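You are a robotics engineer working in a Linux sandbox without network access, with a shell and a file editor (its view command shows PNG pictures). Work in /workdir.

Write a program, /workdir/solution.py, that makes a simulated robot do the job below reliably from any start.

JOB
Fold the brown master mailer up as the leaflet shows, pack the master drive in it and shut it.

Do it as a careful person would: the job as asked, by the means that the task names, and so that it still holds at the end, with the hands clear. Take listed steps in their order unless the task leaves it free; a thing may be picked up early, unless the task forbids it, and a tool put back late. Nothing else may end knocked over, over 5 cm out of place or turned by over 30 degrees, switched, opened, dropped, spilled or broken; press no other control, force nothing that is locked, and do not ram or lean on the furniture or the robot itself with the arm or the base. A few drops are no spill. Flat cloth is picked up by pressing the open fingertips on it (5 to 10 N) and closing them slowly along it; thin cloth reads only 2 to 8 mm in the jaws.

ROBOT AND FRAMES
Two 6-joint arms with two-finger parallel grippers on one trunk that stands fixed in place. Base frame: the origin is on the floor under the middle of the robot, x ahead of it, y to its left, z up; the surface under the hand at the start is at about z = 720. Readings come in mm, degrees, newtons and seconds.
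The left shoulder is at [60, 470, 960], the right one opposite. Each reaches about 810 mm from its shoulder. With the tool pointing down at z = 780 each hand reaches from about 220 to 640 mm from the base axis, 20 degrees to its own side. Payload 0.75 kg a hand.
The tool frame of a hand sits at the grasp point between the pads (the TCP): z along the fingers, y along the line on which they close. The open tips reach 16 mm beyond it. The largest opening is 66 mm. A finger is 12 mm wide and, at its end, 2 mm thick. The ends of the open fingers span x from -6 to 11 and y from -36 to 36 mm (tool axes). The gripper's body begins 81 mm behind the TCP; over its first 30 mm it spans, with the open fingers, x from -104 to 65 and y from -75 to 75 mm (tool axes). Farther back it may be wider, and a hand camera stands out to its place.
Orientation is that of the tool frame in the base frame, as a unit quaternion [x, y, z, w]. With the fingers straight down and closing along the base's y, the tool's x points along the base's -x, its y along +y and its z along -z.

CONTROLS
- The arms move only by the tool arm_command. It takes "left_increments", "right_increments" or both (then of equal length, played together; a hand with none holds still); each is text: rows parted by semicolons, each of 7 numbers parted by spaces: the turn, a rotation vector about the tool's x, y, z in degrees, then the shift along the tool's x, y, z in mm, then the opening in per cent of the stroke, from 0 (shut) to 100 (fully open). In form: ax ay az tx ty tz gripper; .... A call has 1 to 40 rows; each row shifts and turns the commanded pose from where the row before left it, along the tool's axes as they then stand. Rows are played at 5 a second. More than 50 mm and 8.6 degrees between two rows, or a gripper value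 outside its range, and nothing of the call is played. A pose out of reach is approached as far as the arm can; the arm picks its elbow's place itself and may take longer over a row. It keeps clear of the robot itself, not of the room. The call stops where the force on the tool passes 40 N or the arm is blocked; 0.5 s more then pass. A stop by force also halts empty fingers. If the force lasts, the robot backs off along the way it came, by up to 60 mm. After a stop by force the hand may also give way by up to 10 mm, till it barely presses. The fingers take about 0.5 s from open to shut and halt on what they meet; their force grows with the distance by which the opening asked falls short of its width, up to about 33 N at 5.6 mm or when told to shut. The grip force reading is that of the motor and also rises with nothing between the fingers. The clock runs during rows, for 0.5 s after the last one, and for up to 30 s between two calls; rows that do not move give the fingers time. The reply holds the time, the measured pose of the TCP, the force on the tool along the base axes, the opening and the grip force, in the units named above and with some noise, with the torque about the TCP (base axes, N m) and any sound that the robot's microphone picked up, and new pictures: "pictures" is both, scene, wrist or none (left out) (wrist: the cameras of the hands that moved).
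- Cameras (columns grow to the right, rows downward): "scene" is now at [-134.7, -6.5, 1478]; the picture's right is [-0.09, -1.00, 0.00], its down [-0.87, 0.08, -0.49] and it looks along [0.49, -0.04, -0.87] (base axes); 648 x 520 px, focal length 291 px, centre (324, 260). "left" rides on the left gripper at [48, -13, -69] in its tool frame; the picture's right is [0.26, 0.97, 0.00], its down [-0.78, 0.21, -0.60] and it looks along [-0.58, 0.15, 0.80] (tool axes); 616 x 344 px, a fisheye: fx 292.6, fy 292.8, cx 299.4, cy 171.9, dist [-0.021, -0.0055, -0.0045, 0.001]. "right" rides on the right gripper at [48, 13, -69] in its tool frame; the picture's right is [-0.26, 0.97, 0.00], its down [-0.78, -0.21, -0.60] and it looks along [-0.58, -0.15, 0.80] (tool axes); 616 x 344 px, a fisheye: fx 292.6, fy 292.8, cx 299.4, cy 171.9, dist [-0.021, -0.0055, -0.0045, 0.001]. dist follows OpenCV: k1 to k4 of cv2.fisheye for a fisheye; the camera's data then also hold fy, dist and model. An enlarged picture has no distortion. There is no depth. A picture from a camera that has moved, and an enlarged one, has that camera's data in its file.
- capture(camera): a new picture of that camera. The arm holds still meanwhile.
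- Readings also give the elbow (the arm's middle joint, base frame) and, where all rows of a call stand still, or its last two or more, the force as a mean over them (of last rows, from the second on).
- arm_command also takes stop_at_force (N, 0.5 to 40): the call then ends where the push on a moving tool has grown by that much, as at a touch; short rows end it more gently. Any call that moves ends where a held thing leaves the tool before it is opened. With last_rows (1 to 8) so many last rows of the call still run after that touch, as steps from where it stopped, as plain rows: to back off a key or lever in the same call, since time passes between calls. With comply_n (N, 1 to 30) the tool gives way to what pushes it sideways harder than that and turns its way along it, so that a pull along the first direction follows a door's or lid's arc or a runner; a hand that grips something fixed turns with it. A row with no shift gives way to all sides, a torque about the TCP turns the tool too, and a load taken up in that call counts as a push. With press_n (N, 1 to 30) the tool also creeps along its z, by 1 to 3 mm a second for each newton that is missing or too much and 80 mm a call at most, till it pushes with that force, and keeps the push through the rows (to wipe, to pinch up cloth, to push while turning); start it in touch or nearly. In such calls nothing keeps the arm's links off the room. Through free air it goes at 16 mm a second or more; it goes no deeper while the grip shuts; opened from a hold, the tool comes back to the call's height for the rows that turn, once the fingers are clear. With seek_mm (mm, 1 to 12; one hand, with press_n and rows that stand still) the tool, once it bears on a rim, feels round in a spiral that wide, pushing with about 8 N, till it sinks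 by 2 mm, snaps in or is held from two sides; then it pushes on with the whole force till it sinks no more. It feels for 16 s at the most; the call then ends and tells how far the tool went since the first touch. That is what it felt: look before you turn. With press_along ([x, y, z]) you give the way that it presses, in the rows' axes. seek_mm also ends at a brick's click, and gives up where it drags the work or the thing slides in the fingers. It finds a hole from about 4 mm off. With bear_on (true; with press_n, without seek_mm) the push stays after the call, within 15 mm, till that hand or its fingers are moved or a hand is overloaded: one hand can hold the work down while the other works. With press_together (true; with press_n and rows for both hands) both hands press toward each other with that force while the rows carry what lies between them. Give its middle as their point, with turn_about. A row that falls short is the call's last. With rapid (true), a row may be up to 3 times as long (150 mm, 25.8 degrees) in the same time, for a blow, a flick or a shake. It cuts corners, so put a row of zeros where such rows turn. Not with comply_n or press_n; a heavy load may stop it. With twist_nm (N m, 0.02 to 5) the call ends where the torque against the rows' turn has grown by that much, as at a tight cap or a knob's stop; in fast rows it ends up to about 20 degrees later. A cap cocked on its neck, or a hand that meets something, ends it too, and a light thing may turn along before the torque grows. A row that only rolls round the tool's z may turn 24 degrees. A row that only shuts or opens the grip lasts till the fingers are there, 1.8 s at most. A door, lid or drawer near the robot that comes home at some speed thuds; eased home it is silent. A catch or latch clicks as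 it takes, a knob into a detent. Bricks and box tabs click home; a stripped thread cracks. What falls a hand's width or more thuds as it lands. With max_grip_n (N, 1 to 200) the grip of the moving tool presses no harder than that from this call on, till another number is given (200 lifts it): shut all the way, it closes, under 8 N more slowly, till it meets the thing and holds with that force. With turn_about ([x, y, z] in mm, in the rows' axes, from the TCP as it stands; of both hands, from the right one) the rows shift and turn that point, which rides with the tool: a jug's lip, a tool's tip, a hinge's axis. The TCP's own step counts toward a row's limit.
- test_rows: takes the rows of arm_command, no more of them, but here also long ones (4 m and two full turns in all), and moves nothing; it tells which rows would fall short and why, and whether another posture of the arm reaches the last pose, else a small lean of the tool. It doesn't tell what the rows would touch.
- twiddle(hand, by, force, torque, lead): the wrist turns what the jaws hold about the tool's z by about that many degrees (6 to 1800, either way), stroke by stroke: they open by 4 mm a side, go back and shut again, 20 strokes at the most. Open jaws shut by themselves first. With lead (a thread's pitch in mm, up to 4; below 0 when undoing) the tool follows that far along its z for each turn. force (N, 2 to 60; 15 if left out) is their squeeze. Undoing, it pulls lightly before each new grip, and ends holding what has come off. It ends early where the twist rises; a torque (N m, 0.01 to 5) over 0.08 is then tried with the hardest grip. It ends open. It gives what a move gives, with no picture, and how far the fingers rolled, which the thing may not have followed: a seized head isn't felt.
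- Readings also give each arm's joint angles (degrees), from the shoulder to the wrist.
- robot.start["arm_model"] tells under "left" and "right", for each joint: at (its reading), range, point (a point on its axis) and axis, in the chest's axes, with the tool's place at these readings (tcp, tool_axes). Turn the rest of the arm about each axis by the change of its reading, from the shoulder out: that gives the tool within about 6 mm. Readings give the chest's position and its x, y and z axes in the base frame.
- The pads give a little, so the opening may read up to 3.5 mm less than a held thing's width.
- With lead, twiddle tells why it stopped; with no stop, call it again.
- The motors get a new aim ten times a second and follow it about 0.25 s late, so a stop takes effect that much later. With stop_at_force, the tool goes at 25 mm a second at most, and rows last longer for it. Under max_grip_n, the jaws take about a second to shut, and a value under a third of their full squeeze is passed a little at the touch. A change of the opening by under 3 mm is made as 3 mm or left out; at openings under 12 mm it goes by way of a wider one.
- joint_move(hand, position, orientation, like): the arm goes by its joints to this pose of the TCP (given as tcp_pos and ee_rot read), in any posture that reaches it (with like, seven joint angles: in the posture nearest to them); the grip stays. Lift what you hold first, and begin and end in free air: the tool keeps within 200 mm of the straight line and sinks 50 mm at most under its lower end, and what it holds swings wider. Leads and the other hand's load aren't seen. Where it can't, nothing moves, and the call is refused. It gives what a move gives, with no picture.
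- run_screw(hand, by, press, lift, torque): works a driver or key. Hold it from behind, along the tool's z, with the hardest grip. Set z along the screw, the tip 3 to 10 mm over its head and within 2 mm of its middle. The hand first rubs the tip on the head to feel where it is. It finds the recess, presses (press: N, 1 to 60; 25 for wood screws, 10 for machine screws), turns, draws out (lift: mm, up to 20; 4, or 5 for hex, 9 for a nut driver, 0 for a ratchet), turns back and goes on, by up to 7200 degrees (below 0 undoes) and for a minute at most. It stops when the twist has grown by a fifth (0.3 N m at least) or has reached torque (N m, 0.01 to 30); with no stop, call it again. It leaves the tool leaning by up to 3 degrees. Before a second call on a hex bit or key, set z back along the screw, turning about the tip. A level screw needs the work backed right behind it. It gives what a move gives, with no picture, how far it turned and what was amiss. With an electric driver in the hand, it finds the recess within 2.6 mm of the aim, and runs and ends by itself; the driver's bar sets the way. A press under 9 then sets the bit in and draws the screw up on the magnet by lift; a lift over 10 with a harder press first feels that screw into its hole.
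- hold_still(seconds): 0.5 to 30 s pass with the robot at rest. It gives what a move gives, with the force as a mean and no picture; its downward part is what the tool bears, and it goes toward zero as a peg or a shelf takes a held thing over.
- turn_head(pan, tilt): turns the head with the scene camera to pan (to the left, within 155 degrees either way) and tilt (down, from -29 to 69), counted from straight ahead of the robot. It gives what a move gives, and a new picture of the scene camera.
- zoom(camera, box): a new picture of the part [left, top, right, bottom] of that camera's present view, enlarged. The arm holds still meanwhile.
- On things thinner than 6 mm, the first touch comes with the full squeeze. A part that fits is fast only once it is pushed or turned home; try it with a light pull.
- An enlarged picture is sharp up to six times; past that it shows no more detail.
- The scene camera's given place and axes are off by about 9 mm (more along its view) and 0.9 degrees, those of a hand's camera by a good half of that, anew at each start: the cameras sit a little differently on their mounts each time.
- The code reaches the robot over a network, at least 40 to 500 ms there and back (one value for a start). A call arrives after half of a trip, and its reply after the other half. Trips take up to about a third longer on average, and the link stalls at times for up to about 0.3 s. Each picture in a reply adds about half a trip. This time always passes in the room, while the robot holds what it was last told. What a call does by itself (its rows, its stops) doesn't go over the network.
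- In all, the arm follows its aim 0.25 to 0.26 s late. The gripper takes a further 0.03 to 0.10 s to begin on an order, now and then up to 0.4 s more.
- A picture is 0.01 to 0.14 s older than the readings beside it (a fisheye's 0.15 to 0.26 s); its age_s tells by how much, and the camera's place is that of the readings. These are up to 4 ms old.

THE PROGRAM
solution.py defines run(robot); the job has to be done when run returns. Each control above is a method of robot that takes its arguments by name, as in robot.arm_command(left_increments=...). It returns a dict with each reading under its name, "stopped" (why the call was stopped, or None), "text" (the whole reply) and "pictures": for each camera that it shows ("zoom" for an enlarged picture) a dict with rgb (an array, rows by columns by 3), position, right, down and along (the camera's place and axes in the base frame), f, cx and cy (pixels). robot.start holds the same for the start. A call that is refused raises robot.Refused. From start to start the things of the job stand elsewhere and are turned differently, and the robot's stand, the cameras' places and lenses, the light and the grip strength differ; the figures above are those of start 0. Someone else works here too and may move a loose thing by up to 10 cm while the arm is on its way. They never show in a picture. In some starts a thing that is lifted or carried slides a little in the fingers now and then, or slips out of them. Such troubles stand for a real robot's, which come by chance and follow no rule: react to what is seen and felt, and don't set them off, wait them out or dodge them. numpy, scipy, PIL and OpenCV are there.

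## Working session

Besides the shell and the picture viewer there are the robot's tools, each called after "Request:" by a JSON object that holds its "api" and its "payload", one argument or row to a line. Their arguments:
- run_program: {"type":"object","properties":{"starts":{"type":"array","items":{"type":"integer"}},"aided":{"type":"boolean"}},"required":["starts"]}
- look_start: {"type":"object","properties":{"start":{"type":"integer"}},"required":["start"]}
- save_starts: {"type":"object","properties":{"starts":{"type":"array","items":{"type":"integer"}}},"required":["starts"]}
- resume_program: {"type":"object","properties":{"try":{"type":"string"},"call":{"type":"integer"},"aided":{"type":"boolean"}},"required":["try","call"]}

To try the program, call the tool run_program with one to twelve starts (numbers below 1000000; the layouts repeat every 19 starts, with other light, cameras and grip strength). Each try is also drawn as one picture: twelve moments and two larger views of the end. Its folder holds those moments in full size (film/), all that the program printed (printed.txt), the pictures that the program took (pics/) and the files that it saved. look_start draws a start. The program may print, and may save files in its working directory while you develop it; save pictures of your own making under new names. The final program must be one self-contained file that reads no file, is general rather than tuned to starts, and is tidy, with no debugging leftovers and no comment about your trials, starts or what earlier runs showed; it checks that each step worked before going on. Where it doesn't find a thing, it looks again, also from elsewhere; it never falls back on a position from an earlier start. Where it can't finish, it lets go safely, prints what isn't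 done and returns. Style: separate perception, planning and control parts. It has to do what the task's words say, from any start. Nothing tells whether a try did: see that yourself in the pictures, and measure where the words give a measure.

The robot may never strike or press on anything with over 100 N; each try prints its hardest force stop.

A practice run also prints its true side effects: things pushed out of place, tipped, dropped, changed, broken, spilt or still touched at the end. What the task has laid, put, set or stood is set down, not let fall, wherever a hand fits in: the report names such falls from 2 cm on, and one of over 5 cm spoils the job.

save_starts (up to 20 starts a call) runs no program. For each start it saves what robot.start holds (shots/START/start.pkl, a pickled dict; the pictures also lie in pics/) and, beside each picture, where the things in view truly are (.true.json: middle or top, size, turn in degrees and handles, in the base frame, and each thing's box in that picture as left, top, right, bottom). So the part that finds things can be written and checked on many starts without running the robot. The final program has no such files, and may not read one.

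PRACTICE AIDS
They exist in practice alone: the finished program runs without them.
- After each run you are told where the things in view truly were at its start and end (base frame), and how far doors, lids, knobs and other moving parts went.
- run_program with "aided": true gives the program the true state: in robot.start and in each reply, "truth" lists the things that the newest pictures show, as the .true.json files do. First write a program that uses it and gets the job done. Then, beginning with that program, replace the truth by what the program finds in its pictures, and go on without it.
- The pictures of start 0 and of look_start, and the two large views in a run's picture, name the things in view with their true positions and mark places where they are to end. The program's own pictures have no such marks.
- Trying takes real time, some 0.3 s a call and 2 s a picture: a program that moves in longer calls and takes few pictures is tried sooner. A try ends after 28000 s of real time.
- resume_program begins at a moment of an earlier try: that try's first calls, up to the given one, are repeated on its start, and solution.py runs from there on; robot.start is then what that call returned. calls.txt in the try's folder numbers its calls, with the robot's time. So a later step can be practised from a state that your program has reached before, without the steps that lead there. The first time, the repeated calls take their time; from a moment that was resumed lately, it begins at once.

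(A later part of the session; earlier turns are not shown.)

```bash
cd /workdir; cat src/g_job.py
```

```text
# ======================================================================
# Control: the job
# ======================================================================


class Job:
    """Each step starts from what the camera shows and ends with a check, so that it can be tried again."""

    TRIES = 4

    def __init__(self, robot):
        self.rig = Rig(robot)
        self.eyes = Eyes(robot, self.rig.solids)
        self.mishaps = Trouble, robot.Refused
        self.calibration = None
        self.place = None  # where the mailer is being worked on
        self.grip = None  # the hand that steadies the box, and the wall that it holds
        self.locked = set()  # the sides whose tabs have clicked

    def steps(self):
        return [
            ("finding the mailer and the hands", self.get_bearings),
            ("laying the blank out", self.lay_out),
            ("raising the back wall", self.back_wall),
            ("raising the front wall", self.front_wall),
            ("folding the left ears in", lambda: self.ears(LEFT)),
            ("folding the right ears in", lambda: self.ears(RIGHT)),
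            ("rolling the right side wall in", lambda: self.side_wall(RIGHT)),
            ("rolling the left side wall in", lambda: self.side_wall(LEFT)),
            ("folding the left wing", lambda: self.wing(LEFT)),
            ("folding the right wing", lambda: self.wing(RIGHT)),
            ("folding the tuck flap", self.tuck),
            ("packing the drive", self.pack),
            ("shutting the lid", self.shut),
        ]

    def attempt(self, name, step):
        for tried in range(self.TRIES):
            try:
                if tried and self.place is not None:
                    self.look()
                self.bring_to_place()
                step()
                return True
            except self.mishaps as trouble:
                print(f"{name}: {trouble}")
                self.free_hands()
        return False

    # ---- Shared moves

    def look(self):
        self.eyes.look()
        self.rig.work = self.eyes.pose

    def check_mailer(self, within):
        """Just before a touch: the mailer has to be where it was."""
        before = self.eyes.pose
        self.eyes.look()
        require(near(before, self.eyes.pose, within, within / 2), "the mailer has moved")

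    def look_again(self):
        self.check_mailer(16)
        self.rig.work = self.eyes.pose

    def angle(self, name):
        return self.eyes.angles[name]

    @property
    def lid(self):
        """The lid's angle from upright."""
        return self.angle("back") + self.angle("lid") - 90

    @property
    def models(self):
        return {side: arm.model for side, arm in self.rig.arms.items()}

    def withdraw(self, *sides):
        self.rig.swing({side: out_of_sight(side).seen_from(inverse(self.rig.work)) for side in sides or HAND})

    def free_hands(self):
        """From anywhere: stop pressing, let go, draw back along the fingers and move away."""
        rig = self.rig
        self.grip, rig.work = None, BENCH

        def draw_back(side):
            here, opening = rig.way(side).but(), rig.opening(side)
            loose = here.but(gap=min(STROKE, max(here.gap, opening + 24))) if opening > 1 else here
            rig.go(side, here, loose, loose, speed=60)
            rig.go(side, loose.but(back=50), speed=60)

        def rise(side):
            here = rig.way(side)
            rig.go(side, here.but(by=(side * max(0, 150 - side * here.tip[0]), 0, max(0, 150 - here.tip[2]))))

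        for side, move in itertools.product(HAND, (draw_back, rise, self.withdraw)):
            try:
                move(side)
            except self.mishaps as trouble:
                print(f"clearing the {HAND[side]} hand: {trouble}")

    def hold(self, spot, side, force):
        self.rig.go(side, spot.but(by=18 * UP))
        self.rig.go(side, spot, spot.pressing(force), speed=30)

    def unhold(self, side):
        here = self.rig.way(side)
        self.rig.go(side, here.but(), here.but(by=5 * UP), here.but(by=20 * UP))

    def steady(self, side, wall="front"):
        """Have the box held by a wall."""
        rig = self.rig
        if self.grip == (side, wall):
            return
        self.let_go()
        far, close, grip = wall_grip(side, wall)
        rig.swing({side: far, -side: parked(-side)})
        self.look_again()
        rig.go(side, close, grip, grip.but(gap=0), grip.but(gap=0), grip.but(gap=0).pressing(5), speed=80)
        self.grip = side, wall
        require(rig.opening(side) > 1, "the fingers missed the wall")
        self.look()

    def let_go(self):
        if self.grip:
            side = self.grip[0]
            here = self.rig.way(side).but()
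            far, close, grip = wall_grip(*self.grip)
            self.grip = None
            self.rig.go(side, here, here.but(gap=36), here.but(gap=36),
                        *[here.but(by=spot.tip - grip.tip, gap=36) for spot in (close, far)])

    def slide(self, goal, *sides):
        """Slide the mailer to another place on the table, with the hands as they are on it."""
        held = {side: [self.rig.way(side).but()] for side in sides}
        self.rig.work = goal
        self.rig.together(held, speed=45)
        self.eyes.pose = self.place = goal
        if self.grip:
            self.rig.go(self.grip[0], self.rig.way(self.grip[0]).pressing(5))

    def bring_to_place(self):
        """Slide a mailer that is well off its place there, by its flat flaps or by a wall that the lid leaves free."""
        if self.place is None or near(self.place, self.eyes.pose, 25, 8) or self.lid > 20:
            return
        self.let_go()
        self.withdraw()
        if self.angle(("outer", RIGHT)) < 20:
            self.drag(self.place)
        else:
            side, wall = plan_slide(self.models, self.eyes.pose, self.place, self.locked)
            self.steady(side, wall)
            self.slide(self.place, side)
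            self.let_go()
        self.withdraw()
        self.look()
        require(near(self.place, self.eyes.pose, 25, 8), "the mailer is not in its place")

    # ---- Finding and laying out

    def get_bearings(self):
        rig, eyes = self.rig, self.eyes
        rig.work = np.eye(4)
        self.withdraw()
        eyes.survey()
        self.calibration = Calibration({side: arm.nominal for side, arm in rig.arms.items()}, eyes.camera.pose)
        for spots in zip(*map(showing_fingers, HAND)):
            rig.swing(dict(zip(HAND, spots)))
            view = eyes.picture((spots[0].tip + spots[1].tip) / 2 + 15 * UP, 175)
            self.calibration.sights += [(side, rig.joints(side), view) for side in HAND]
        self.withdraw()
        self.calibration.fit(26)
        self.calibrate()
        eyes.note_surroundings()

    def calibrate(self):
        fit = self.calibration
        require(fit.fit(7) >= 5, "the fingertips are not clearly seen")
        for side, arm in self.rig.arms.items():
            arm.correct(fit.offsets(fit.x, side))
        self.eyes.move_camera(fit.camera_move(fit.x))
        self.look()

    def lay_out(self):
        """Put the drive aside if it is in the way, and slide the blank to where both hands can fold it."""
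        rig, eyes = self.rig, self.eyes
        self.look()
        goal = flat_place(eyes.pose)
        if not is_aside(eyes.find_drive(), eyes.pose, goal):
            drive = self.drive_within_reach()
            self.carry_drive(drive, place_aside(eyes.pose, goal, eyes.crowding))
            require(is_aside(eyes.find_drive(), eyes.pose, goal), "the drive is still in the way")
            self.look()
        self.drag(goal)
        self.feel_card({LEFT: on_card(LEFT, -98, 168, 36), RIGHT: on_card(RIGHT, 60, 150, 38, -10, 90)})
        rig.together({side: [rig.way(side).but(), rig.way(side).but(by=60 * UP)] for side in HAND})
        self.calibrate()
        self.place = goal

    def feel_card(self, spots):
        """Press on the flat card, which also tells how high the fingertips truly are."""
        rig = self.rig
        rig.swing({side: spot.but(by=70 * UP) for side, spot in spots.items()})
        self.look_again()
        rig.together({side: [spot.but(by=15 * UP)] for side, spot in spots.items()})
        rig.together({side: [spot, spot.pressing(8), spot.pressing(8)] for side, spot in spots.items()}, speed=30)
        self.calibration.touches += [(side, rig.joints(side), TABLE_Z + CARD - 1) for side in spots]

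    def drag(self, goal):
        rig, eyes = self.rig, self.eyes
        for _ in range(3):
            paths = plan_drag(self.models, eyes.pose, goal, self.angle("back") < 20)
            self.feel_card({side: path[0].seen_from(inverse(rig.work)) for side, path in paths.items()})
            rig.work = np.eye(4)
            self.drag_along(paths)
            eyes.pose = goal
            self.look()
            if near(goal, eyes.pose, 8, 3):
                break
        require(near(goal, eyes.pose, 16, 6), "the blank does not follow the fingers")

    def drag_along(self, paths):
        """Fingertips that press on a thing take it along their paths, ease off and rise."""
        rig = self.rig
        paths = {side: [spot.but(by=(rig.tip(side)[2] - spot.tip[2]) * UP) for spot in path]
                 for side, path in paths.items()}
        rig.together({side: dragging(path, 9) for side, path in paths.items()}, speed=60)
        rig.together({side: [path[-1].pressing(force) for force in (6, 4, 2, 1, 0)] + [path[-1].but(by=5 * UP)]
                      for side, path in paths.items()}, speed=20)
        rig.together({side: [path[-1].but(by=70 * UP)] for side, path in paths.items()})

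    def drive_within_reach(self):
        """The drive's pose, after a fingertip has slid it if it lay too far off or too near to be gripped."""
        rig, eyes = self.rig, self.eyes
        drive = eyes.find_drive()
        if not way_to_go(drive):
            return drive
        rig.work = np.eye(4)
        path = plan_nudge(self.models[RIGHT], drive, eyes.obstacles())
        rig.swing({RIGHT: path[0].but(by=90 * UP)})
        self.check_drive(drive, 12)
        self.hold(path[0], RIGHT, 8)
        self.drag_along({RIGHT: path})
        self.withdraw(RIGHT)
        self.look_again()
        return eyes.find_drive()

    def check_drive(self, drive, within):
        """Just before a touch: the drive has to be where it was."""
        seen = self.eyes.drive_near(drive)
        require(seen is not None and near(drive, seen, within, within + 1), "the drive has moved")

    def carry_drive(self, drive, goal, route=()):
        """Carry the drive to a goal, low over the table; `route` holds the shifts from the goal to pass on the way."""
        rig = self.rig
        rig.work = np.eye(4)
        pick, path, place = plan_carry(self.models[RIGHT], drive, goal, route, self.eyes.obstacles())
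        rig.swing({RIGHT: pick.but(by=110 * UP)})
        rig.go(RIGHT, pick.but(by=45 * UP))
        self.check_drive(drive, 4)
        self.grip_drive(pick)
        try:
            self.carry(*path[:2])
            if route:
                self.check_mailer(8)
                self.carry(*path[2:])
            self.set_down(place)
        except self.mishaps:
            if self.holds_drive():
                self.carry(rig.way(RIGHT).but(by=20 * UP), pick.but(by=(WALL + 32) * UP), path[0])
                self.set_down(pick)
            raise
        self.withdraw(RIGHT)

    def grip_drive(self, pick):
        """The jaws are barely wider than the drive: where a finger lands on it, try a little to either side."""
        rig = self.rig
        for aside in (0, 5, -5):
            spot = pick.but(by=aside * pick.pose[:3, 1])
            rig.go(RIGHT, spot.but(by=28 * UP), spot, speed=60)
            if rig.tip(RIGHT)[2] < spot.tip[2] + 4:
                rig.go(RIGHT, spot.but(gap=0), spot.but(gap=0))
                break
        require(self.holds_drive(), "the fingers missed the drive")

    def holds_drive(self):
        return 46 < self.rig.opening(RIGHT) < 57 and self.rig.way(RIGHT).gap == 0

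    def carry(self, *path):
        self.rig.go(RIGHT, *[spot.but(gap=0) for spot in path], speed=100)
        require(self.holds_drive(), "the drive has slipped out of the fingers")

    def set_down(self, place):
        rig = self.rig
        rig.go(RIGHT, place.but(gap=0), place.but(gap=0).pressing(4), speed=20)
        rig.go(RIGHT, *[place.but(by=z * UP, gap=gap) for z, gap in ((0, 62), (0, 62), (25, 62), (62, 50), (105, 50))],
               speed=80)

    # ---- Folding the tray

    def back_wall(self):
        rig, eyes = self.rig, self.eyes
        holder = on_card(RIGHT, 62, -23, 41, -8, 87)
        if self.angle("back") < 20:
            self.pry_wing()
            rig.go(LEFT, beside_wing(10, 25), *round_to_wing())
            self.unhold(RIGHT)
            self.hold(holder, RIGHT, 16)
            self.look()
            rig.go(LEFT, under_wing(-122, 3), under_wing(-96, 3), speed=40)
            pinch = wing_pinch(4, 3)
            rig.go(LEFT, *[rig.way(LEFT).towards(pinch, part) for part in steps(0.125, 1, 0.125)], pinch, pinch)
        else:
            pinch = wing_pinch(self.angle("back"), self.angle("lid"))
            rig.swing({LEFT: pinch.but(back=60, gap=STROKE), RIGHT: holder.but(by=(30, -20, 90))})
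            self.look_again()
            self.hold(holder, RIGHT, 16)
            rig.go(LEFT, pinch.but(gap=STROKE), pinch, pinch, speed=60)
        require(rig.opening(LEFT) > 1, "the fingers missed the wing")
        eyes.expect({"back": 47, "lid": 5, WING: 30})
        rig.go(LEFT, *[wing_pinch(angle, push=2) for angle in steps(self.angle("back") + 8, 85, 7)],
               *[wing_pinch(angle, 0) for angle in steps(80, 50, 10)], speed=70)
        self.unhold(RIGHT)
        self.look()
        self.slide(folding_place(self.place, eyes.crowding), LEFT, RIGHT)
        self.look()
        self.crease_back()
        self.crease_front()

    def pry_wing(self):
        rig = self.rig
        holder = on_card(RIGHT, 58, 170, 42, -15, 90)
        rig.swing({LEFT: beside_wing(8, 100), RIGHT: holder.but(by=100 * UP)})
        self.look_again()
        self.hold(holder, RIGHT, 19)
        self.look()
        holder = rig.way(RIGHT)
        for _ in range(3):
            if self.angle(WING) >= 18:
                break
            rig.go(LEFT, beside_wing(7, 40), beside_wing(7, 15))
            rig.go(LEFT, beside_wing(7, 0), beside_wing(7, -1).pressing(5), speed=25)
            floor = rig.tip(LEFT)[2]
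            first = prying(floor, 32, 0.5)
            self.eyes.expect({WING: 32})
            for path in (first + [first[-1].but(), beside_wing(3, 16), beside_wing(5, floor + 2)],
                         prying(floor, 54, 2)):
                path = rig.spread(LEFT, path, 18)
                rig.together({LEFT: path, RIGHT: [holder.but(force=holder.force - spot.force * (0.6, 0.6, 0))
                                                  for spot in path]})
            rig.go(LEFT, rig.way(LEFT).but(), beside_wing(14, 30))
            self.look()
        require(self.angle(WING) >= 18, "the wing does not lift")

    def crease_back(self):
        """Fold the back wall well past upright, so that it springs back to upright, and straighten the lid on it."""
        rig = self.rig
        self.hold(on_card(RIGHT, 106, -86, 42, -15), RIGHT, 20)
        self.eyes.expect({"back": 82, "lid": -3, WING: 2, (EAR[BACK], LEFT): -12, (EAR[BACK], RIGHT): -12})
        rig.go(LEFT, *[wing_pinch(angle, 8, push=3.5) for angle in steps(60, 155, 7)], speed=70)
        rig.wait(8)
        rig.go(LEFT, *[wing_pinch(angle, 0) for angle in steps(155, 92, 10)],
               *[wing_pinch(92, -angle, 0, angle / 9) for angle in steps(0, 42, 7)], wing_pinch(92, -8, 0), speed=70)
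        self.unhold(RIGHT)
        require(rig.opening(LEFT) > 1, "the wing slipped out of the fingers")
        self.look()

    def crease_front(self):
        """Tip the blank over the pinned front wall, which then stands off the table for a finger to get under."""
        rig = self.rig
        self.hold(on_card(RIGHT, 63, -73, 44, -18), RIGHT, 16)
        self.eyes.expect({"front": 20})
        rig.go(LEFT, *[tipped_forward(angle, 3) for angle in steps(0, 60, 6)], speed=60)
        rig.wait(2)
        rig.go(LEFT, *[tipped_forward(angle) for angle in steps(60, 22, 8)], speed=80)
        rig.go(LEFT, tipped_forward(22).but(gap=40), tipped_forward(22).but(gap=40, back=50))
        here = rig.way(RIGHT)
        rig.go(RIGHT, here.but(), here.but(by=14 * UP), speed=12)
        rig.go(RIGHT, here.but(by=(10, 0, 50)), way(RIGHT, (135, -60, 70), 45, -10))
        self.look()
        require(self.angle("back") > 65, "the back wall does not stay up")
        require(self.angle("front") > 10, "the front wall does not lift")

    def front_wall(self):
        rig = self.rig
        holder = on_card(RIGHT, 110, 9, 40)
        rig.swing({LEFT: way(LEFT, (-100, -50, 130), 10, -10, -80, STROKE), RIGHT: holder.but(by=(25, -30, 66))})
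        self.look_again()
        self.hold(holder, RIGHT, 20)
        self.look()
        self.eyes.expect({"front": 87, (EAR[FRONT], LEFT): -9, (EAR[FRONT], RIGHT): -9})
        rig.go(LEFT, before_front(110).but(by=(0, 10, 0)), before_front(75), before_front(5), speed=160)
        rig.go(LEFT, *[front_push(angle, np.interp(angle, (8, 30, 120, 150), (0, 4, 6, 10)))
                       for angle in steps(8, 148, 8)], speed=40)
        rig.wait(8)
        rig.go(LEFT, *[front_push(angle, max(0, (angle - 90) / 9)) for angle in steps(145, 75, 10)],
               front_push(75).but(by=(0, -5, 60)), speed=60)
        self.unhold(RIGHT)
        rig.go(LEFT, rig.way(LEFT).but(by=(-170, 0, 30)), speed=200)
        self.look()
        self.eyes.measure_by_edge("front")
        require(self.angle("front") > 65, "the front wall does not stay up")

    def ears(self, side):
        rig, eyes = self.rig, self.eyes
        self.steady(-side)
        for end in (FRONT, BACK):
            name = EAR[end], side
            if end == FRONT:
                eyes.measure_by_edge(name)
            if self.angle(name) > 60:
                continue
            eyes.expect({name: 85, "back": min(self.angle("back"), 74 if end == BACK else 90)})
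            rig.go(side, before_ear(side, end, 75), before_ear(side, end, 30), speed=150)
            last = ear_push(side, end, 168).but(force=(0, 3 * end, 0))
            rig.go(side, *[ear_push(side, end, angle) for angle in steps(-25, 160, 10)], last, last, last, speed=70)
            rig.go(side, *[ear_push(side, end, angle) for angle in steps(160, 70, 15)],
                   ear_push(side, end, 70, 70, 45), way(side, (side * 160, 0, 85), 50))
            self.look()
            if end == FRONT:
                eyes.measure_by_edge(name)
            require(self.angle(name) > 60, f"the {EAR[end]} does not stay in")

    def side_wall(self, side):
        if side not in self.locked:
            self.steady(-side)
            if self.angle("back") < 80:
                self.right_back_wall(side)
            self.raise_side(side)
            self.rig.go(side, *side_roll(side), speed=28)
            if side == RIGHT:
                self.slide(TRAY_PLACE, LEFT, RIGHT)
            self.seat_tabs(side)
            self.look()
        require(side in self.locked, "the tabs have not clicked into their slots")
        require(self.angle(("outer", side)) > 70, "the side wall does not stay up")

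    def raise_side(self, side):
        rig, creases = self.rig, [(name, side) for name in ("outer", "top", "inner")]
        if side == RIGHT and self.place is TRAY_PLACE:
            self.slide(folding_place(self.place, self.eyes.crowding), LEFT)
            self.look()
        self.eyes.expect(dict.fromkeys(creases, 90))
        rig.go(side, at_flap(side, SIDE_EDGE + 12, 70), at_flap(side, SIDE_EDGE + 12, 9))
        if sum(map(self.angle, creases)) < 55:
            self.get_under_flap(side)
            rig.go(side, *side_sweep(side), speed=28)
        else:
            rig.go(side, *side_lift(side), speed=28)

    def right_back_wall(self, side):
        """Folding the ears has bent the back wall outward; it has to be upright before they are locked in."""
        rig, lid = self.rig, self.angle("lid")
        self.eyes.expect({"back": 88})
        rig.go(side, behind_lid(side, 85, lid, 160), behind_lid(side, 60, lid, 150), behind_lid(side, 60, lid),
               speed=150)
        rig.go(side, behind_lid(side, 80, lid), behind_lid(side, 95, lid), speed=50)
        rig.go(side, behind_lid(side, 80, lid), behind_lid(side, 80, lid, 170), speed=150)
        self.look()

    def get_under_flap(self, side):
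        """The steadying hand tilts the box, so that a finger gets under the side flap."""
        rig = self.rig
        held = rig.way(-side)
        rig.go(-side, tilted(held, side, 0), tilted(held, side, 10), speed=30)
        rig.go(side, at_flap(side, SIDE_EDGE - 18, 9), speed=60)
        rig.together({-side: rig.spread(-side, [tilted(held, side, 0), held], 12),
                      side: rig.spread(side, [at_flap(side, SIDE_EDGE - 20, 16)], 8)})

    def seat_tabs(self, side):
        """Pinch the double wall and rock the hand till the tabs click; if they do not, roll the flap in afresh."""
        rig = self.rig
        pinch = [side_pinch(side, gap, z, 6) for gap, z in ((40, 30), (28, 31), (16, 32), (0, 32), (0, 32))]
        afresh = [side_pinch(side, 40, 34, 6), side_pinch(side, 44, 47, 12), *side_roll(side), *pinch]
        for before, up, down in ((pinch, 12, -14), ([], 10, -18), (afresh, 12, -14), ([], 10, -18)):
            rig.go(side, *before, *[side_pinch(side, 0, 31, up)] * 2, *[side_pinch(side, 0, 30, down)] * 2, speed=22)
            if rig.heard_click():
                self.locked.add(side)
                break
        loose = rig.way(side).but(gap=30)
        rig.go(side, loose, loose, loose.but(back=60), loose.but(by=(side * 80, 0, 20), back=60), parked(side))

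    # ---- The lid and the drive

    def wing(self, side):
        """Fold a wing by hand, then squeeze it flat against the lid so that it stays at a right angle."""
        rig, eyes, name = self.rig, self.eyes, ("wing", side)
        self.steady(-side, "front" if side == LEFT else "side")
        if side == RIGHT:
            self.slide(LID_PLACE, LEFT)
            self.look()

        def at(u, gap, fold=0.0, back=0.0):
            return at_wing(side, eyes.angles, u, gap, fold).but(back=back)

        rig.swing({side: at(50, STROKE, back=60)})
        start = self.angle(name)
        if start < 46:
            eyes.expect({name: 57})
            rig.go(side, at(22, STROKE, start, 40), at(22, STROKE, start), at(22, 0, start), at(22, 0, start), speed=90)
            require(rig.opening(side) > 1, "the fingers missed the wing")
            rig.go(side, *[at(22, 0, angle) for angle in steps(start, 108, 8)], *[at(22, 0, 108)] * 8, speed=90)
            rig.go(side, *[at(22, 0, angle) for angle in steps(108, 60, 10)], at(22, 30, 60), at(22, 30, 60, 50),
                   at(55, 56, back=60))
            self.look()
        eyes.expect({name: 100})
        rig.go(side, at(45, 56))
        rig.go(side, at(10, 56), at(-14, 56), at(-22, 46), at(-24, 24), speed=40)
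        rig.go(side, at(-24, 0), at(-24, 0))
        rig.wait(2)
        rig.go(side, at(-24, 24), at(-20, 40), at(10, 46), at(55, 56, back=30), speed=60)
        self.look()
        require(self.angle(name) > 80, "the wing does not stay folded")

    def tuck(self):
        rig = self.rig
        self.steady(LEFT, "side")
        lid, tuck = self.lid, self.angle("tuck")
        out = tuck_lean(self.models[RIGHT], self.eyes.pose, lid, tuck)

        def folding(start, end, step):
            return [tuck_pinch(*blend([(0, *start), (1, *end)], part), out) for part in steps(0, 1, step)]

        astride, loose = tuck_pinch(lid, tuck, out, STROKE), tuck_pinch(-45, 68, out, 40)
        rig.swing({RIGHT: astride.but(by=(60, 0, 0), back=50)})
        rig.go(RIGHT, astride.but(back=40), astride, astride.but(gap=0), astride.but(gap=0), speed=80)
        require(rig.opening(RIGHT) > 1, "the fingers missed the tuck flap")
        self.eyes.expect({"lid": -43, "tuck": 67})
        rig.go(RIGHT, *folding((lid, tuck), (-80, 120), 0.08), speed=70)
        rig.wait(4)
        rig.go(RIGHT, *folding((-80, 120), (-45, 68), 0.2), loose, loose.but(back=60), speed=70)
        rig.go(RIGHT, loose.but(by=(110, -30, 20), back=60))
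        self.look()
        require(self.angle("tuck") > 48, "the tuck flap does not stay folded")

    def pack(self):
        eyes = self.eyes
        self.let_go()
        self.withdraw()
        self.look()
        if not eyes.drive_is_inside():
            drive, route = eyes.propped_drive(), OFF_THE_WALL
            if drive is None:
                self.place = packing_place(eyes.spot_drive())
                self.bring_to_place()
                drive, route = self.drive_within_reach(), OVER_THE_WALL
            self.carry_drive(drive, eyes.pose @ shift(0, 1, CARD), route)
            self.look()
            require(eyes.drive_is_inside(), "the drive is not in the box")
        self.place = LID_PLACE

    def shut(self):
        """The right hand brings the lid down and tucks its flap in, while the left one backs the box."""
        rig, eyes = self.rig, self.eyes
        lid, tuck = min(self.lid, 25), self.angle("tuck")
        path = lowering_lid(lid, tuck)
        ready = path[0].but(by=18 * np.array([0, cosd(lid + tuck), sind(lid + tuck)]))
        rig.swing({RIGHT: ready.but(by=(130, -40, 10))})
        self.look_again()
        eyes.expect({"lid": 45, "tuck": 93})
        rig.go(RIGHT, ready.but(by=(70, 0, 10)), ready)
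        rig.go(RIGHT, *path, speed=50)
        rig.swing({LEFT: behind_box(15, 90, -170)})
        eyes.locate()
        require(near(rig.work, eyes.pose, 16, 8), "the box has slid away under the fingers")
        rig.work = eyes.pose
        eyes.expect({"lid": 90, "tuck": 90, ("wing", LEFT): 92, ("wing", RIGHT): 92})
        rig.go(LEFT, behind_box(26, 70, -100), behind_box(26, 30), behind_box(24, 10))
        rig.go(LEFT, behind_box(12, 8), behind_box(12, 3), behind_box(12, 3).pressing(14), speed=25)
        rig.go(RIGHT, *[lid_span(*angles, force=(0, 4, -3)) for angles in [(52, 116)] * 5 + [(62, 116), (71, 114)]],
               speed=20)
        rig.go(RIGHT, on_lid(73, -4, 5), on_lid(80, 8, 7), on_lid(89, 10, 9), speed=20)
        rig.wait(4)
        rig.go(RIGHT, on_lid(90, 10).but(by=5 * UP), speed=20)
        here = rig.way(LEFT)
        rig.together({RIGHT: [on_lid(90, 10).but(by=70 * UP), on_lid(90, 0).but(by=(170, 0, 90))],
                      LEFT: [here.but(by=by) for by in ((0, 0, 0), (0, 15, 10), (0, 20, 80), (-170, 0, 110))]})
        self.withdraw()
        rig.wait(3)
        self.look()
        require(self.lid > 75 and eyes.top_is_even(), "the lid does not stay shut")


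def run(robot):
    job = Job(robot)
    todo = job.steps()
    for done, (name, step) in enumerate(todo):
        if not job.attempt(name, step):
            print("Not done: " + ", ".join(name for name, _ in todo[done:]))
            return
    print("The mailer is folded, packed and shut.")
```

```bash
cd /workdir; sed -n 100,260p src/e_plan.py; cat /tmp/fc.py; cat dev/mk.sh; cat /tmp/o.sh
```

```text
# ---- Laying the things out


TRAY_PLACE, LID_PLACE = on_table(376, 48, -90), on_table(360, 44, -90)
LOW = 17  # the height at which the drive is carried
DRIVE_ROOM = block(steps(-48, 48, 12), steps(-36, 36, 12), [0])
OVER_THE_WALL = [(158, -6, LOW - CARD), (158, -6, WALL + 32), (0, -6, WALL + 32), (0, 0, WALL)]
OFF_THE_WALL = [(EAR_HINGE, -6, WALL + 32), *OVER_THE_WALL[2:]]


def flat_place(pose):
    """Where the flat blank is worked on."""
    return on_table(310, np.clip(pose[1, 3], 40, 108), -90)


def folding_place(pose, crowding):
    """Farther from the robot, where there is room to work on the front wall, and on the right side flap."""
    hand = at_flap(RIGHT, SIDE_EDGE + 16, 9).tcp
    return min((on_table(384, y, -90) for y in steps(pose[1, 3], 138, 6)),
               key=lambda place: crowding(apply(place @ hand, OPEN_HAND)))


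def way_to_go(drive):
    """The shift along x that brings the drive to where it can be gripped; 0 if it lies there already."""
    x = drive[0, 3]
    return 0.0 if 250 < x < 525 else np.clip(x, 280, 505) - x


def packing_place(drive):
    """Where the box leaves room to get at the drive. A drive that is not seen may lie behind the lid."""
    lacking = 90 if drive is None else (200 if way_to_go(drive) else 150) - (LID_PLACE[1, 3] - drive[1, 3])
    return shift(0, min(lacking + 40, 75), 0) @ LID_PLACE if lacking > 0 else LID_PLACE


def plan_drag(models, start, goal, flat):
    """For each hand, the path of a fingertip that presses on the blank and slides it to its goal.

    Where they cannot both reach it, one hand alone takes it nearer by its middle.
    """
    poses = [part_way(start, goal, part) for part in steps(0, 1, 0.1)]
    spots = [(120, 0), (172, 0), (184, 0)] + ([(110, 80), (97, 172), (55, 0)] if flat else [])

    def options(side, spots):
        paths = ([on_card(side, 0, 0, out).seen_from(on_table(*apply(pose, (side * u, v, 0))[:2], -90))
                  for pose in poses] for u, v in spots for out in (22, 36))
        return [path for path in paths if all(is_free(models[side], spot) for spot in path[::5])]

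    def room(pair):
        return min(min(left.tip[1] - right.tip[1] for left, right in zip(*pair)), 200)

    pair = max(itertools.product(options(LEFT, spots), options(RIGHT, spots)), key=room, default=None)
    if pair is not None and room(pair) > 130:
        return dict(zip((LEFT, RIGHT), pair))
    alone = [{side: path} for side in HAND for path in options(side, [(0, 82 if flat else 0)])]
    require(alone, "the mailer is out of reach")
    return alone[0]


def dragging(path, force):
    """A fingertip's path, pressing down and pushing against the table's friction."""
    ahead = at_most((path[-1].tip - path[0].tip) / 20, 1)
    return [spot.but(force=force * (0.45 * ahead - UP)) for spot in path[1:]]


def is_aside(drive, start, goal, margin=0):
    """Whether the drive is clear of the blank, going from start to goal, of the folding hands and of the lid."""
    corners = apply(drive, block((-48, 0, 48), (-27, 27), [0]))
    u, v, _ = apply(inverse(goal), corners).T
    if not ((u > 156 + margin) & (v > 138 + margin)).all() or LID_PLACE[1, 3] - drive[1, 3] < 152 + margin:
        return False
    for part in steps(0, 1, 0.2):
        spots = apply(inverse(part_way(start, goal, part)), corners)[:, :2]
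        if any(cv2.pointPolygonTest(np.float32(panel[3]), tuple(spot), True) > -9 - margin
               for panel in PANELS.values() for spot in spots):
            return False
    return True


def place_aside(start, goal, crowding):
    def crowded(pose):
        return crowding(apply(pose, DRIVE_ROOM))

    places = [goal @ shift(u, 182, 0) for u in range(220, 330, 5)]
    places = [pose for pose in places if is_aside(pose, start, goal, 12) and crowded(pose) < 8]
    require(places, "there is no free place for the drive")
    return min(places, key=crowded)


def plan_nudge(model, drive, obstacles):
    """The path of a fingertip on the drive's top, which slides it to where there is room to grip it."""
    nearer = way_to_go(drive)
    goal = min((shift(nearer, aside, 0) @ drive for aside in (0, -25, 25, -50, 50)),
               key=lambda pose: obstacles(apply(pose, DRIVE_ROOM)))
    spots = [part_way(drive, goal, part)[:2, 3] + (np.clip(nearer / 6, -12, 12), 0) for part in steps(0, 1, 0.1)]
    options = []
    for back, out, roll in itertools.product((0, -20, 20, -35, 35, -45), (0, 22, 36), (0, 90)):
        path = [way(RIGHT, (0, 0, 21), out, back, roll).seen_from(on_table(*spot, -90)) for spot in spots]
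        if all(is_free(model, spot) for spot in path[::5]):
            passed = [path[0].but(by=45 * UP), *path[::2], path[-1].but(by=45 * UP)]
            options.append((risk(passed, obstacles) + out / 2 + abs(back), path))
    return cheapest(options, "the drive is out of reach")


def plan_carry(model, drive, goal, route, obstacles):
    """The grip on the drive, the waypoints of its route and the grip at its goal (either way round).

    An upright hand is best, but it leans to keep within reach, and clear of the mailer and of other things.
    It can follow only part of the tilt of a drive that leans inside the wall, which then turns level as it is set down.
    """
    drive = drive @ turn((0, 1, 0), max(0, np.degrees(np.arcsin(drive[2, 0])) - 26), DRIVE.mean(axis=0))
    options = []
    for out, back in itertools.product((0, 12, 24, 34), (0, 10, -10)):
        grip = way(RIGHT, (0, 0, 6 + 21 * abs(sind(back))), out, back, 90, STROKE)
        ends = [[spot for spot in (grip.seen_from(pose), grip.seen_from(pose @ turn(UP, 180)))
                 if is_free(model, spot) and is_free(model, spot.but(by=80 * UP))] for pose in (drive, goal)]
        for pick, place in itertools.product(*ends):
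            first, last = (model.posture(spot.tcp)[0][5] for spot in (pick, place))
            if abs(last - first) > 150 or max(abs(first), abs(last)) > 160:
                continue
            path = [pick.but(by=LOW * UP), *[place.but(by=goal[:3, :3] @ by) for by in route], place.but(by=LOW * UP)]
            passed = [pick.but(by=45 * UP), pick] + [path[0].towards(path[1], part) for part in steps(0.2, 1, 0.2)]
            cost = risk(passed, obstacles) + out ** 2 / 24 + 1.5 * abs(back) + abs(last - first) / 20
            options.append((cost, (pick, path, place)))
    return cheapest(options, "the drive is out of reach")


# ---- The back wall, raised by the left wing of the lid

WING = ("wing", LEFT)


def beside_wing(away, z, force=(0, 0, 0)):
    return way(LEFT, (-WING_EDGE - away, 176, z), 20, gap=STROKE, finger=(-1, 0), force=force)


def prying(floor, top, inset):
    """A fingertip on the table presses against the flat wing's edge and takes it up by friction."""
    span = WING_EDGE - WING_HINGE
    path = [beside_wing(-inset, floor, force) for force in ((2, 0, -4), (8.4, 0, -3), (14, 0, -1))]
    for angle in steps(2, top, 4):
        radius = span - inset - np.interp(angle, (28, 60), (0, 8))
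        inwards, upwards = np.array([cosd(angle), 0, -sind(angle)]), np.array([sind(angle), 0, cosd(angle)])
        force = np.interp(angle, (10, 36, 60), (14, 6, 3)) * inwards + np.interp(angle, (0, 40), (0, 3)) * upwards
        path.append(beside_wing(radius * cosd(angle) - span, floor + radius * sind(angle), force))
    return path


def under_wing(u, z, out=54):
    return way(LEFT, (u, 142, z), out, 10, 180, STROKE, (-1, 0))


def round_to_wing():
    """The hand turns round, so that its bulky side will stay on top, and comes down beside the wing."""
    return [way(LEFT, (-140, 176, 60), 20, gap=STROKE), way(LEFT, (-150, 170, 60), 25, 0, -90, STROKE),
            under_wing(-140, 40, 40), under_wing(-130, 12)]


def wing_pinch(back, lid=None, bend=None, push=0.0):
    """The hand that pinches the wing, at these angles of the back wall, the lid and the wing."""
_carry=Job.carry; NF=[0]
def _c(s,*path):
    if len(path)>2 and len(path)!=3 and NF[0]==0:
        NF[0]=1
        mid=path[0].towards(path[1],(158-DROP_U)/158)
        s.rig.go(RIGHT,path[0].but(gap=0),mid.but(gap=0),speed=100)
        s.rig.go(RIGHT,mid.but(gap=66),mid.but(gap=66))
        s.rig.go(RIGHT,mid.but(gap=66,by=40*UP))
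        r=s.rig.robot.zoom(camera='scene',box=[200,150,480,375]); say('   DROPPED',true_drive(r))
        raise Trouble('injected slip')
    _carry(s,*path)
Job.carry=_c
LAST=12
_pd=Eyes.propped_drive
def _p(s):
    if NF[0]==0: return None
    d=_pd(s); t=true_drive(s.robot._log[-1][2])
    say('   propped',None if d is None else (apply(d,(0,0,10.5)),np.degrees(np.arcsin(d[2,0])).round(),yaw_of(d).round()),t and (t['centre'],t['tilt'],t['yaw'])); return d
Eyes.propped_drive=_p
#!/bin/bash
# mk.sh ["extra code"] [try call]
cd /workdir
{ cat src/[a-g]_*.py dev/harness.py; echo "$1"
[ -n "$2" ] && echo "RESUME=('$2',$3)"; } > solution.py
python3 -m py_compile solution.py
awk "/^$2 /,0" runs/$1*/out.txt | sed 's/DROPPED.*centre/DROPPED/' | grep -vE "draw_back|rise|withdraw" | cut -c1-170; ls runs/$1*/pics | grep png | tr '\n' ' '
```

```bash
cd /workdir; sed -n 330,466p src/d_see.py; cat src/b_model.py; cat src/f_rig.py
```

```text
        level[:3, 3] = eye - apply(level, eye)
        level = shift(0, 0, TABLE_Z - apply(level @ lying, (0, 70, 0))[2]) @ level
        self.move_camera(level)
        self.levelling = self.mount
        self.pose = on_table(*(level @ lying)[:2, 3], yaw_of(lying))

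    def find_blank(self):
        view = self.overview()
        self.palette = Palette(view)
        flat, guess = mailer_solids(np.eye(4), {}), shift(-50, 80, 0) @ self.focus
        pose = search(view, self.palette.card(view), flat, guess, 260, range(-90, 91, 5))
        middle = apply(pose, (0, 70, 0))
        view = self.picture(middle, 210)
        evidence = self.palette.card(view)
        pose = search(view, evidence, flat, pose, 20, range(-4, 5, 2))

        def moved(x):
            return shift(*(middle + x[:3])) @ frame(spin(x[3:])) @ shift(*-middle) @ pose

        x, share = fit_outline(view, evidence, lambda x: mailer_solids(moved(x), {}),
                               [10, 10, 12, 0.7, 0.7, 2], (10, 6, 4, 3))
        return moved(x) if share > 0.5 else None

    def note_surroundings(self):
        """Note where other things stand, and screen off those of the card's colour, such as the leaflet's drawings."""
        own = [apply(self.find_drive(), DRIVE), *mailer_solids(self.pose, self.angles)]
        view = self.overview()
        rest = (cv2.dilate(painted(view.light.shape, map(view.project, own)), square(15)) == 0) & (view.open > 0)
        brown, other = (cv2.morphologyEx(np.uint8(mask & rest), cv2.MORPH_OPEN, square(5))
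                        for mask in (self.palette.card(view) > 0, self.palette.not_mat(view)))
        self.surroundings = view, cv2.dilate(other, square(15))
        self.clutter = [view.rays(cv2.convexHull(contour)[:, 0])
                        for contour in cv2.findContours(brown, cv2.RETR_EXTERNAL, cv2.CHAIN_APPROX_SIMPLE)[0]]

    def crowding(self, points):
        """How many of these points may lie in some other thing, which would hide them and the table under them."""
        view, things = self.surroundings
        feet = points * (1, 1, 0) + TABLE_Z * UP
        return int((sample(things, view.project(points)) & sample(things, view.project(feet))).sum())

    def obstacles(self):
        """A count like crowding, which also takes in the points next to the mailer as it now stands."""
        planes = ConvexHull(np.vstack(mailer_solids(self.pose, self.angles))).equations
        return lambda points: self.crowding(points) + ((points @ planes[:, :3].T + planes[:, 3]).max(axis=1) < 12).sum()

    # ---- The mailer

    def expect(self, angles):
        """Name the creases that are about to be worked, and the angles that they should then rest at."""
        self.expected.update(angles)

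    def look(self):
        self.pose, self.angles, self.view = self.looking_round(self.find_mailer, "the mailer is not clearly seen")
        self.expected = {}

    def locate(self):
        """Find the pose alone, while a hand holds panels at angles from which they would spring back."""
        self.pose = self.looking_round(self.find_mailer, "the mailer is not clearly seen")[0]

    def find_mailer(self):
        fits = [self.track(self.pose)]
        if fits[0][0] < 0.7:
            view = self.overview()
            solids = mailer_solids(np.eye(4), {**self.angles, **self.expected})
            fits.append(self.track(search(view, self.palette.card(view), solids, self.pose, 160, range(-60, 61, 5))))
        share, *found = max(fits, key=lambda fit: fit[0])
        return found if share > 0.5 else None

    def track(self, pose):
        """Fit the mailer near a pose. Gives the share of its outline that fits, its pose and angles, and the view."""

        def done_by(part):
            return {name: old + (self.expected.get(name, old) - old) * part for name, old in self.angles.items()}

        view = self.picture(np.vstack(mailer_solids(pose, done_by(0)) + mailer_solids(pose, done_by(1))), 45)
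        evidence = self.palette.card(view)
        pose = search(view, evidence, mailer_solids(np.eye(4), done_by(1)), pose, 32, range(-9, 10, 3))
        guess = done_by(max(steps(0, 1.2, 0.1), key=lambda part: coverage(
            view, evidence, mailer_solids(pose, done_by(part))) - 150 * abs(part - 1)))
        loose = {("outer", LEFT): 1.5, ("outer", RIGHT): 1.5, "back": 5, "lid": 5} if guess["back"] > 10 else {}
        loose.update({name: 6 for name in self.expected})

        def bent(x):
            return {**guess, **{name: guess[name] + by for name, by in zip(loose, x[3:])}}

        x, share = fit_outline(view, evidence, lambda x: mailer_solids(nudged(pose, x), bent(x)),
                               [6, 6, 3, *loose.values()], (10, 6, 3))
        return share, nudged(pose, x), bent(x), view

    def measure_by_edge(self, name):
        """The angle of a panel that stands before the rest of the card, from the flutes that show in its cut edge."""
        self.angles[name] = max(steps(-21, 120, 1.5), key=lambda angle: self.view.fluting(
            apply(self.pose @ panel_pose(name, {**self.angles, name: angle}), CUT_EDGES[name])))

    def top_is_even(self):
        """Whether the lid lies level up to the front wall: no edge or crease crosses it, beside its print."""
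        view = self.picture(np.vstack(mailer_solids(self.pose, self.angles)), 45)
        strips = [apply(self.pose, block(steps(u - 4, u + 4, 2), steps(-42, 42, 1), [WALL + CARD])) for u in (-64, 64)]
        return min(view.roughness(strip).reshape(5, -1).mean(axis=0).max() for strip in strips) < 0.25

    # ---- The drive

    def drive_near(self, guess, height=0.0):
        """The drive's pose if it lies near a guess, at that height above the table."""
        view = self.picture(guess[:3, 3], 130)
        raised = [corners for corners in mailer_solids(self.pose, self.angles) if corners[:, 2].max() > TABLE_Z + 20]
        evidence, solid = self.palette.drive(view), DRIVE + height * UP
        hidden = painted(evidence.shape, map(view.project, raised)) & (evidence < 0)
        evidence, view.open = evidence * (1 - hidden), view.open * (1 - hidden)
        pose = search(view, evidence, [solid], guess, 40, range(-30, 31, 6), 2)
        x, share = fit_outline(view, evidence, lambda x: [apply(nudged(pose, x), solid)], [4, 4, 5], (6, 3), 3)
        return nudged(pose, x) if share > 0.4 else None

    def propped_drive(self):
        """The drive's pose if it leans on the wall over which it is carried, as it may after a slip."""
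        view = self.picture(apply(self.pose, (HALF_LENGTH, 0, WALL)), 130)
        evidence = self.palette.drive(view)

        def solids(x):
            return [apply(self.pose @ propped(*x), DRIVE)]

        guess = max(block(np.r_[-85:-30:5, 35:90:5], steps(-28, 28, 4), [0]),
                    key=lambda x: coverage(view, evidence, solids(x)))
        x, share = fit_outline(view, evidence, lambda x: solids(guess + x), [4, 4, 5], (6, 3), 3)
        return self.pose @ propped(*guess + x) if share > 0.55 else None

    def spot_drive(self):
        """The drive's pose if it shows anywhere on the table."""
        view = self.overview()
        return self.drive_near(search(view, self.palette.drive(view), [DRIVE], self.focus, 400, range(0, 180, 10)))

    def find_drive(self):
        return self.looking_round(self.spot_drive, "the drive is not in sight")

    def drive_is_inside(self):
        drive = self.drive_near(self.pose, CARD)
        return drive is not None and (np.abs(apply(inverse(self.pose) @ drive, DRIVE)[:, :2]) < (83, 58)).all()

# ======================================================================
# The mailer and the drive: u runs to the right, v towards the lid, z up from the table
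# ======================================================================

CARD = 3.0
MID = CARD / 2
HALF_LENGTH, HALF_WIDTH, WALL = 88.3, 56.5, 53.0
LID_HINGE, TUCK_HINGE = 109.6, 219.2
EAR_HINGE, WING_HINGE, WING_EDGE, SIDE_EDGE = 84.8, 77.0, 119.5, 197.0
TOP_HINGE, INNER_HINGE = 141.2, 148.1
FRONT, BACK = -1, 1
EAR = {FRONT: "front ear", BACK: "back ear"}
DRIVE = np.vstack([block((-43, 43), (-22, 22), (5, 16)) + 5 * unit(outward)
                   for outward in block(*[(-1, 0, 1)] * 3) if outward.any()])
CUT_EDGES = {"front": block(steps(-82, 82, 1), [-109.5], [MID]),
             **{(EAR[FRONT], side): block(side * steps(100, 116, 1), [-106.5], [MID]) for side in (LEFT, RIGHT)}}


def mirrored(outline):
    return [(-u, v) for u, v in reversed(outline)]


def whole(half):
    return half + mirrored(half)


def make_panels():
    """Panel name -> (parent, point on its crease, outward direction, outline in the flat blank)."""
    panels = {
        "base": (None, None, None, whole([(88.3, -56.5), (88.3, 56.5)])),
        "front": ("base", (0, -HALF_WIDTH), (0, -1),
                  whole([(0.1, -99), (5, -100.5), (8.6, -104), (10.2, -109.5), (84.8, -109.5), (84.8, -56.5)])),
        "back": ("base", (0, HALF_WIDTH), (0, 1), whole([(84.8, 56.5), (84.8, 109.6)])),
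        "lid": ("back", (0, LID_HINGE), (0, 1), whole([(77, 109.6), (77, 219.2)])),
        "tuck": ("lid", (0, TUCK_HINGE), (0, 1),
                 whole([(71.5, 219.2), (71.5, 245), (69, 254), (62, 262), (52, 266)])),
    }
    ear = [(84.8, 59.6), (132, 59.6), (135.6, 63), (135.6, 91.5), (111, 105.8), (84.8, 107.5)]
    right_half = {
        "back ear": ("back", EAR_HINGE, ear),
        "front ear": ("front", EAR_HINGE, [(u, -v) for u, v in reversed(ear)]),
        "outer": ("base", HALF_LENGTH, [(88.3, -58), (141.2, -58), (141.2, 58), (88.3, 58)]),
        "top": ("outer", TOP_HINGE, [(141.2, -54.5), (148.1, -54.5), (148.1, 54.5), (141.2, 54.5)]),
        "inner": ("top", INNER_HINGE, [(148.1, -54.5), (197, -51.3), (197, 51.3), (148.1, 54.5)]),
        "wing": ("lid", WING_HINGE, [(77, 113), (88, 114.5), (101, 128), (111, 142.5), (119.5, 158.5),
                                     (119.5, 198), (77, 213)]),
    }
    for side in (LEFT, RIGHT):
        for name, (parent, hinge, outline) in right_half.items():
            parent = (parent, side) if parent in right_half else parent
            panels[name, side] = (parent, (side * hinge, 0), (side, 0), outline if side > 0 else mirrored(outline))
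    return panels


PANELS = make_panels()


def panel_pose(name, angles):
    """Takes points of the flat blank to where they lie at these crease angles."""
    parent, hinge, outward, _ = PANELS[name]
    if parent is None:
        return np.eye(4)
    fold = turn((outward[1], -outward[0], 0), angles.get(name, 0.0), np.array([*hinge, MID]))
    return panel_pose(parent, angles) @ fold


def panel_point(name, angles, u, v, z=0.0):
    return apply(panel_pose(name, angles), (u, v, z))


def slab(outline, low, high):
    return np.array([(u, v, z) for z in (low, high) for u, v in outline], float)


SLABS = {name: slab(panel[3], 0, CARD) for name, panel in PANELS.items()}


def mailer_solids(pose, angles):
    return [apply(pose @ panel_pose(name, angles), corners) for name, corners in SLABS.items()]


def propped(tilt, v, yaw):
    """The pose of a drive that leans on the right side wall: from inside if the tilt is positive, else from outside."""
    inside = np.sign(tilt)
    on_edge = shift(EAR_HINGE - 2.5 * inside, v, WALL + CARD) @ turn(UP, yaw) @ turn((0, -1, 0), tilt)
    return on_edge @ shift(47 * inside - (WALL + MID) / sind(tilt), 0, 0)



# ======================================================================
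# Control: the arms
# ======================================================================


class Arm:
    """Turns waypoints into rows, making up for the joints' offsets, sag, friction and softness."""

    def __init__(self, side, reading):
        self.name = HAND[side]
        self.nominal = Kinematics(reading["arm_model"][self.name], reading["chest position"][2] * UP)
        self.model = self.nominal
        self.rub, self.command = np.zeros(6), None
        self.take_over(reading, STROKE)

    def joints(self, reading):
        pose = frame(Rotation.from_quat(reading[self.name + "_ee_rot"]).as_matrix(), reading[self.name + "_tcp_pos"])
        return self.nominal.solve(pose, np.array(reading[self.name + "_joint angles"])[JOINTS])[0]

    def take_over(self, reading, gap):
        """Go on from where the arm has come to rest; its commanded pose is not known."""
        self.q, self.anchored = self.joints(reading), False
        self.way = Way(self.model.chain(self.q)[0] @ shift(*TIP), gap)

    def correct(self, offsets):
        self.model = self.nominal.corrected(offsets)
        self.way.pose = self.model.chain(self.q)[0] @ shift(*self.way.contact)

    def solids(self, reading):
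        """Convex parts that cover the hand and the forearm."""
        pose, _, points = self.model.chain(self.joints(reading))
        forearm = np.vstack([points[j] + block(*[(-40, 40)] * 3) for j in (2, 4)])
        return [apply(pose, part) for part in hand_solids(reading[self.name + "_opening"])] + [forearm]

    def spread(self, ways, speed):
        """Fill in waypoints, one for each row."""
        filled, last = [], self.way
        for goal in ways:
            length = max(np.linalg.norm(goal.tip - last.tip), np.linalg.norm(goal.tcp[:3, 3] - last.tcp[:3, 3]) / 2)
            angle = np.linalg.norm(rotvec(last.pose[:3, :3].T @ goal.pose[:3, :3]))
            count = int(np.ceil(max(5 * length / speed, angle / 6.5, np.linalg.norm(goal.force - last.force) / 3,
                                    abs(goal.gap - last.gap) / 22, 0.5)))
            filled += [last.towards(goal, (i + 1) / count) for i in range(count)]
            last = goal
        return filled

    def swing(self, goal):
        """Waypoints of a move by the joints, for big turns of the wrist."""
        q, fits = self.model.posture(goal.tcp)
        require(fits, f"the {self.name} hand cannot reach {goal.tip.round()}")
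        ways = []
        for part in steps(0, 1, 6 / max(6, np.abs(q - self.q).max()))[1:]:
            between = self.way.but().towards(goal, part)
            between.pose = self.model.chain(self.q + (q - self.q) * part)[0] @ shift(*between.contact)
            ways.append(between)
        return ways

    def postures(self, ways):
        q = self.q
        for goal in ways:
            q, fits = self.model.follow(goal.tcp, q)
            require(fits, f"the {self.name} hand cannot reach {goal.tip.round()}")
            yield goal, q

    def rows(self, postures):
        rows = []
        for goal, q in postures:
            self.rub = np.clip(self.rub + (q - self.q) / 0.08, -1, 1)
            sag, band = self.model.droop(q)
            aim = self.nominal.chain(q - sag + band * self.rub + self.model.give(q, goal.force, goal.contact))[0]
            step = inverse(self.command) @ aim
            twist, move = at_most(rotvec(step[:3, :3]), 8.5), at_most(step[:3, 3], 49.5)
            rows.append([*twist, *move, np.clip(100 * goal.gap / STROKE, 0, 100)])
            self.q, self.way, self.command = q, goal, self.command @ frame(spin(twist), move)
        return [" ".join(f"{value:.4f}" for value in row) for row in rows]


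class Rig:
    """Both arms. Waypoints are given in a work frame, mostly the mailer's."""

    def __init__(self, robot):
        self.robot, self.reading = robot, robot.start
        self.arms = {side: Arm(side, robot.start) for side in HAND}
        self.work = np.eye(4)
        self.clicked = False

    def anchor(self, side):
        """Make the commanded pose known, by a joint move to where the hand is; till one is taken, it is a guess."""
        arm = self.arms[side]
        arm.command = pose = arm.nominal.chain(self.joints(side))[0]
        with contextlib.suppress(self.robot.Refused):
            self.reading = self.robot.joint_move(
                hand=arm.name, position=pose[:3, 3].tolist(), like=self.reading[arm.name + "_joint angles"],
                orientation=Rotation.from_matrix(pose[:3, :3]).as_quat().tolist())
            arm.anchored = True

    def joints(self, side):
        return self.arms[side].joints(self.reading)

    def solids(self):
        return [part for arm in self.arms.values() for part in arm.solids(self.reading)]

    def way(self, side):
        return self.arms[side].way.seen_from(inverse(self.work))

    def tip(self, side):
        arm = self.arms[side]
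        return apply(inverse(self.work) @ arm.model.chain(self.joints(side))[0], arm.way.contact)

    def opening(self, side):
        return self.reading[HAND[side] + "_opening"]

    def heard_click(self):
        """Whether something has clicked since this was last asked."""
        clicked, self.clicked = self.clicked, False
        return clicked

    def wait(self, seconds):
        self.reading = self.robot.hold_still(seconds=seconds)

    def local(self, ways):
        return [w.seen_from(inverse(self.work)) for w in ways]

    def spread(self, side, ways, speed):
        return self.local(self.arms[side].spread([w.seen_from(self.work) for w in ways], speed))

    def go(self, side, *ways, speed=120):
        self.together({side: ways}, speed)

    def swing(self, goals):
        """Move by the joints, through free air."""
        self.together({side: self.local(self.arms[side].swing(goal.seen_from(self.work)))
                       for side, goal in goals.items()}, 200)

    def together(self, paths, speed=120):
        """Move along waypoints. Nothing moves unless all of them are within reach."""
        paths = {side: self.arms[side].spread([w.seen_from(self.work) for w in ways], speed)
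                 for side, ways in paths.items()}
        count = max(map(len, paths.values()))
        paths = {side: list(self.arms[side].postures(ways + ways[-1:] * (count - len(ways))))
                 for side, ways in paths.items()}
        done = 0
        for _ in range(count // 40 + 5):
            done += self.play({side: ways[done:done + 40] for side, ways in paths.items()})
            if done == count:
                return
        raise Trouble("an arm cannot follow its path")

    def play(self, paths):
        """One call. Gives the number of rows that are done with."""
        for side in paths:
            if not self.arms[side].anchored:
                self.anchor(side)
        rows = {HAND[side] + "_increments": "; ".join(self.arms[side].rows(ways)) for side, ways in paths.items()}
        self.reading = self.robot.arm_command(pictures="none", **rows)
        self.clicked |= "click" in self.reading["text"]
        short, stop = re.search(r"out of reach.*?row (\d+)", self.reading["text"]), self.reading["stopped"]
        for side in HAND if stop else paths if short else ():
            arm = self.arms[side]
            arm.take_over(self.reading, self.opening(side) if arm.way.gap else 0.0)
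        if stop:
            # Card that gives way between jaws which are not yet shut can read as a thing that slips out of them.
            slip = re.search(r"row (\d+).*left the tool", stop)
            require(slip and all(any(spot.gap for spot, _ in ways) for ways in paths.values()),
                    f"a move was stopped ({stop})")
            return int(slip.group(1)) - 1
        return int(short.group(1)) if short else max(map(len, paths.values()))
```

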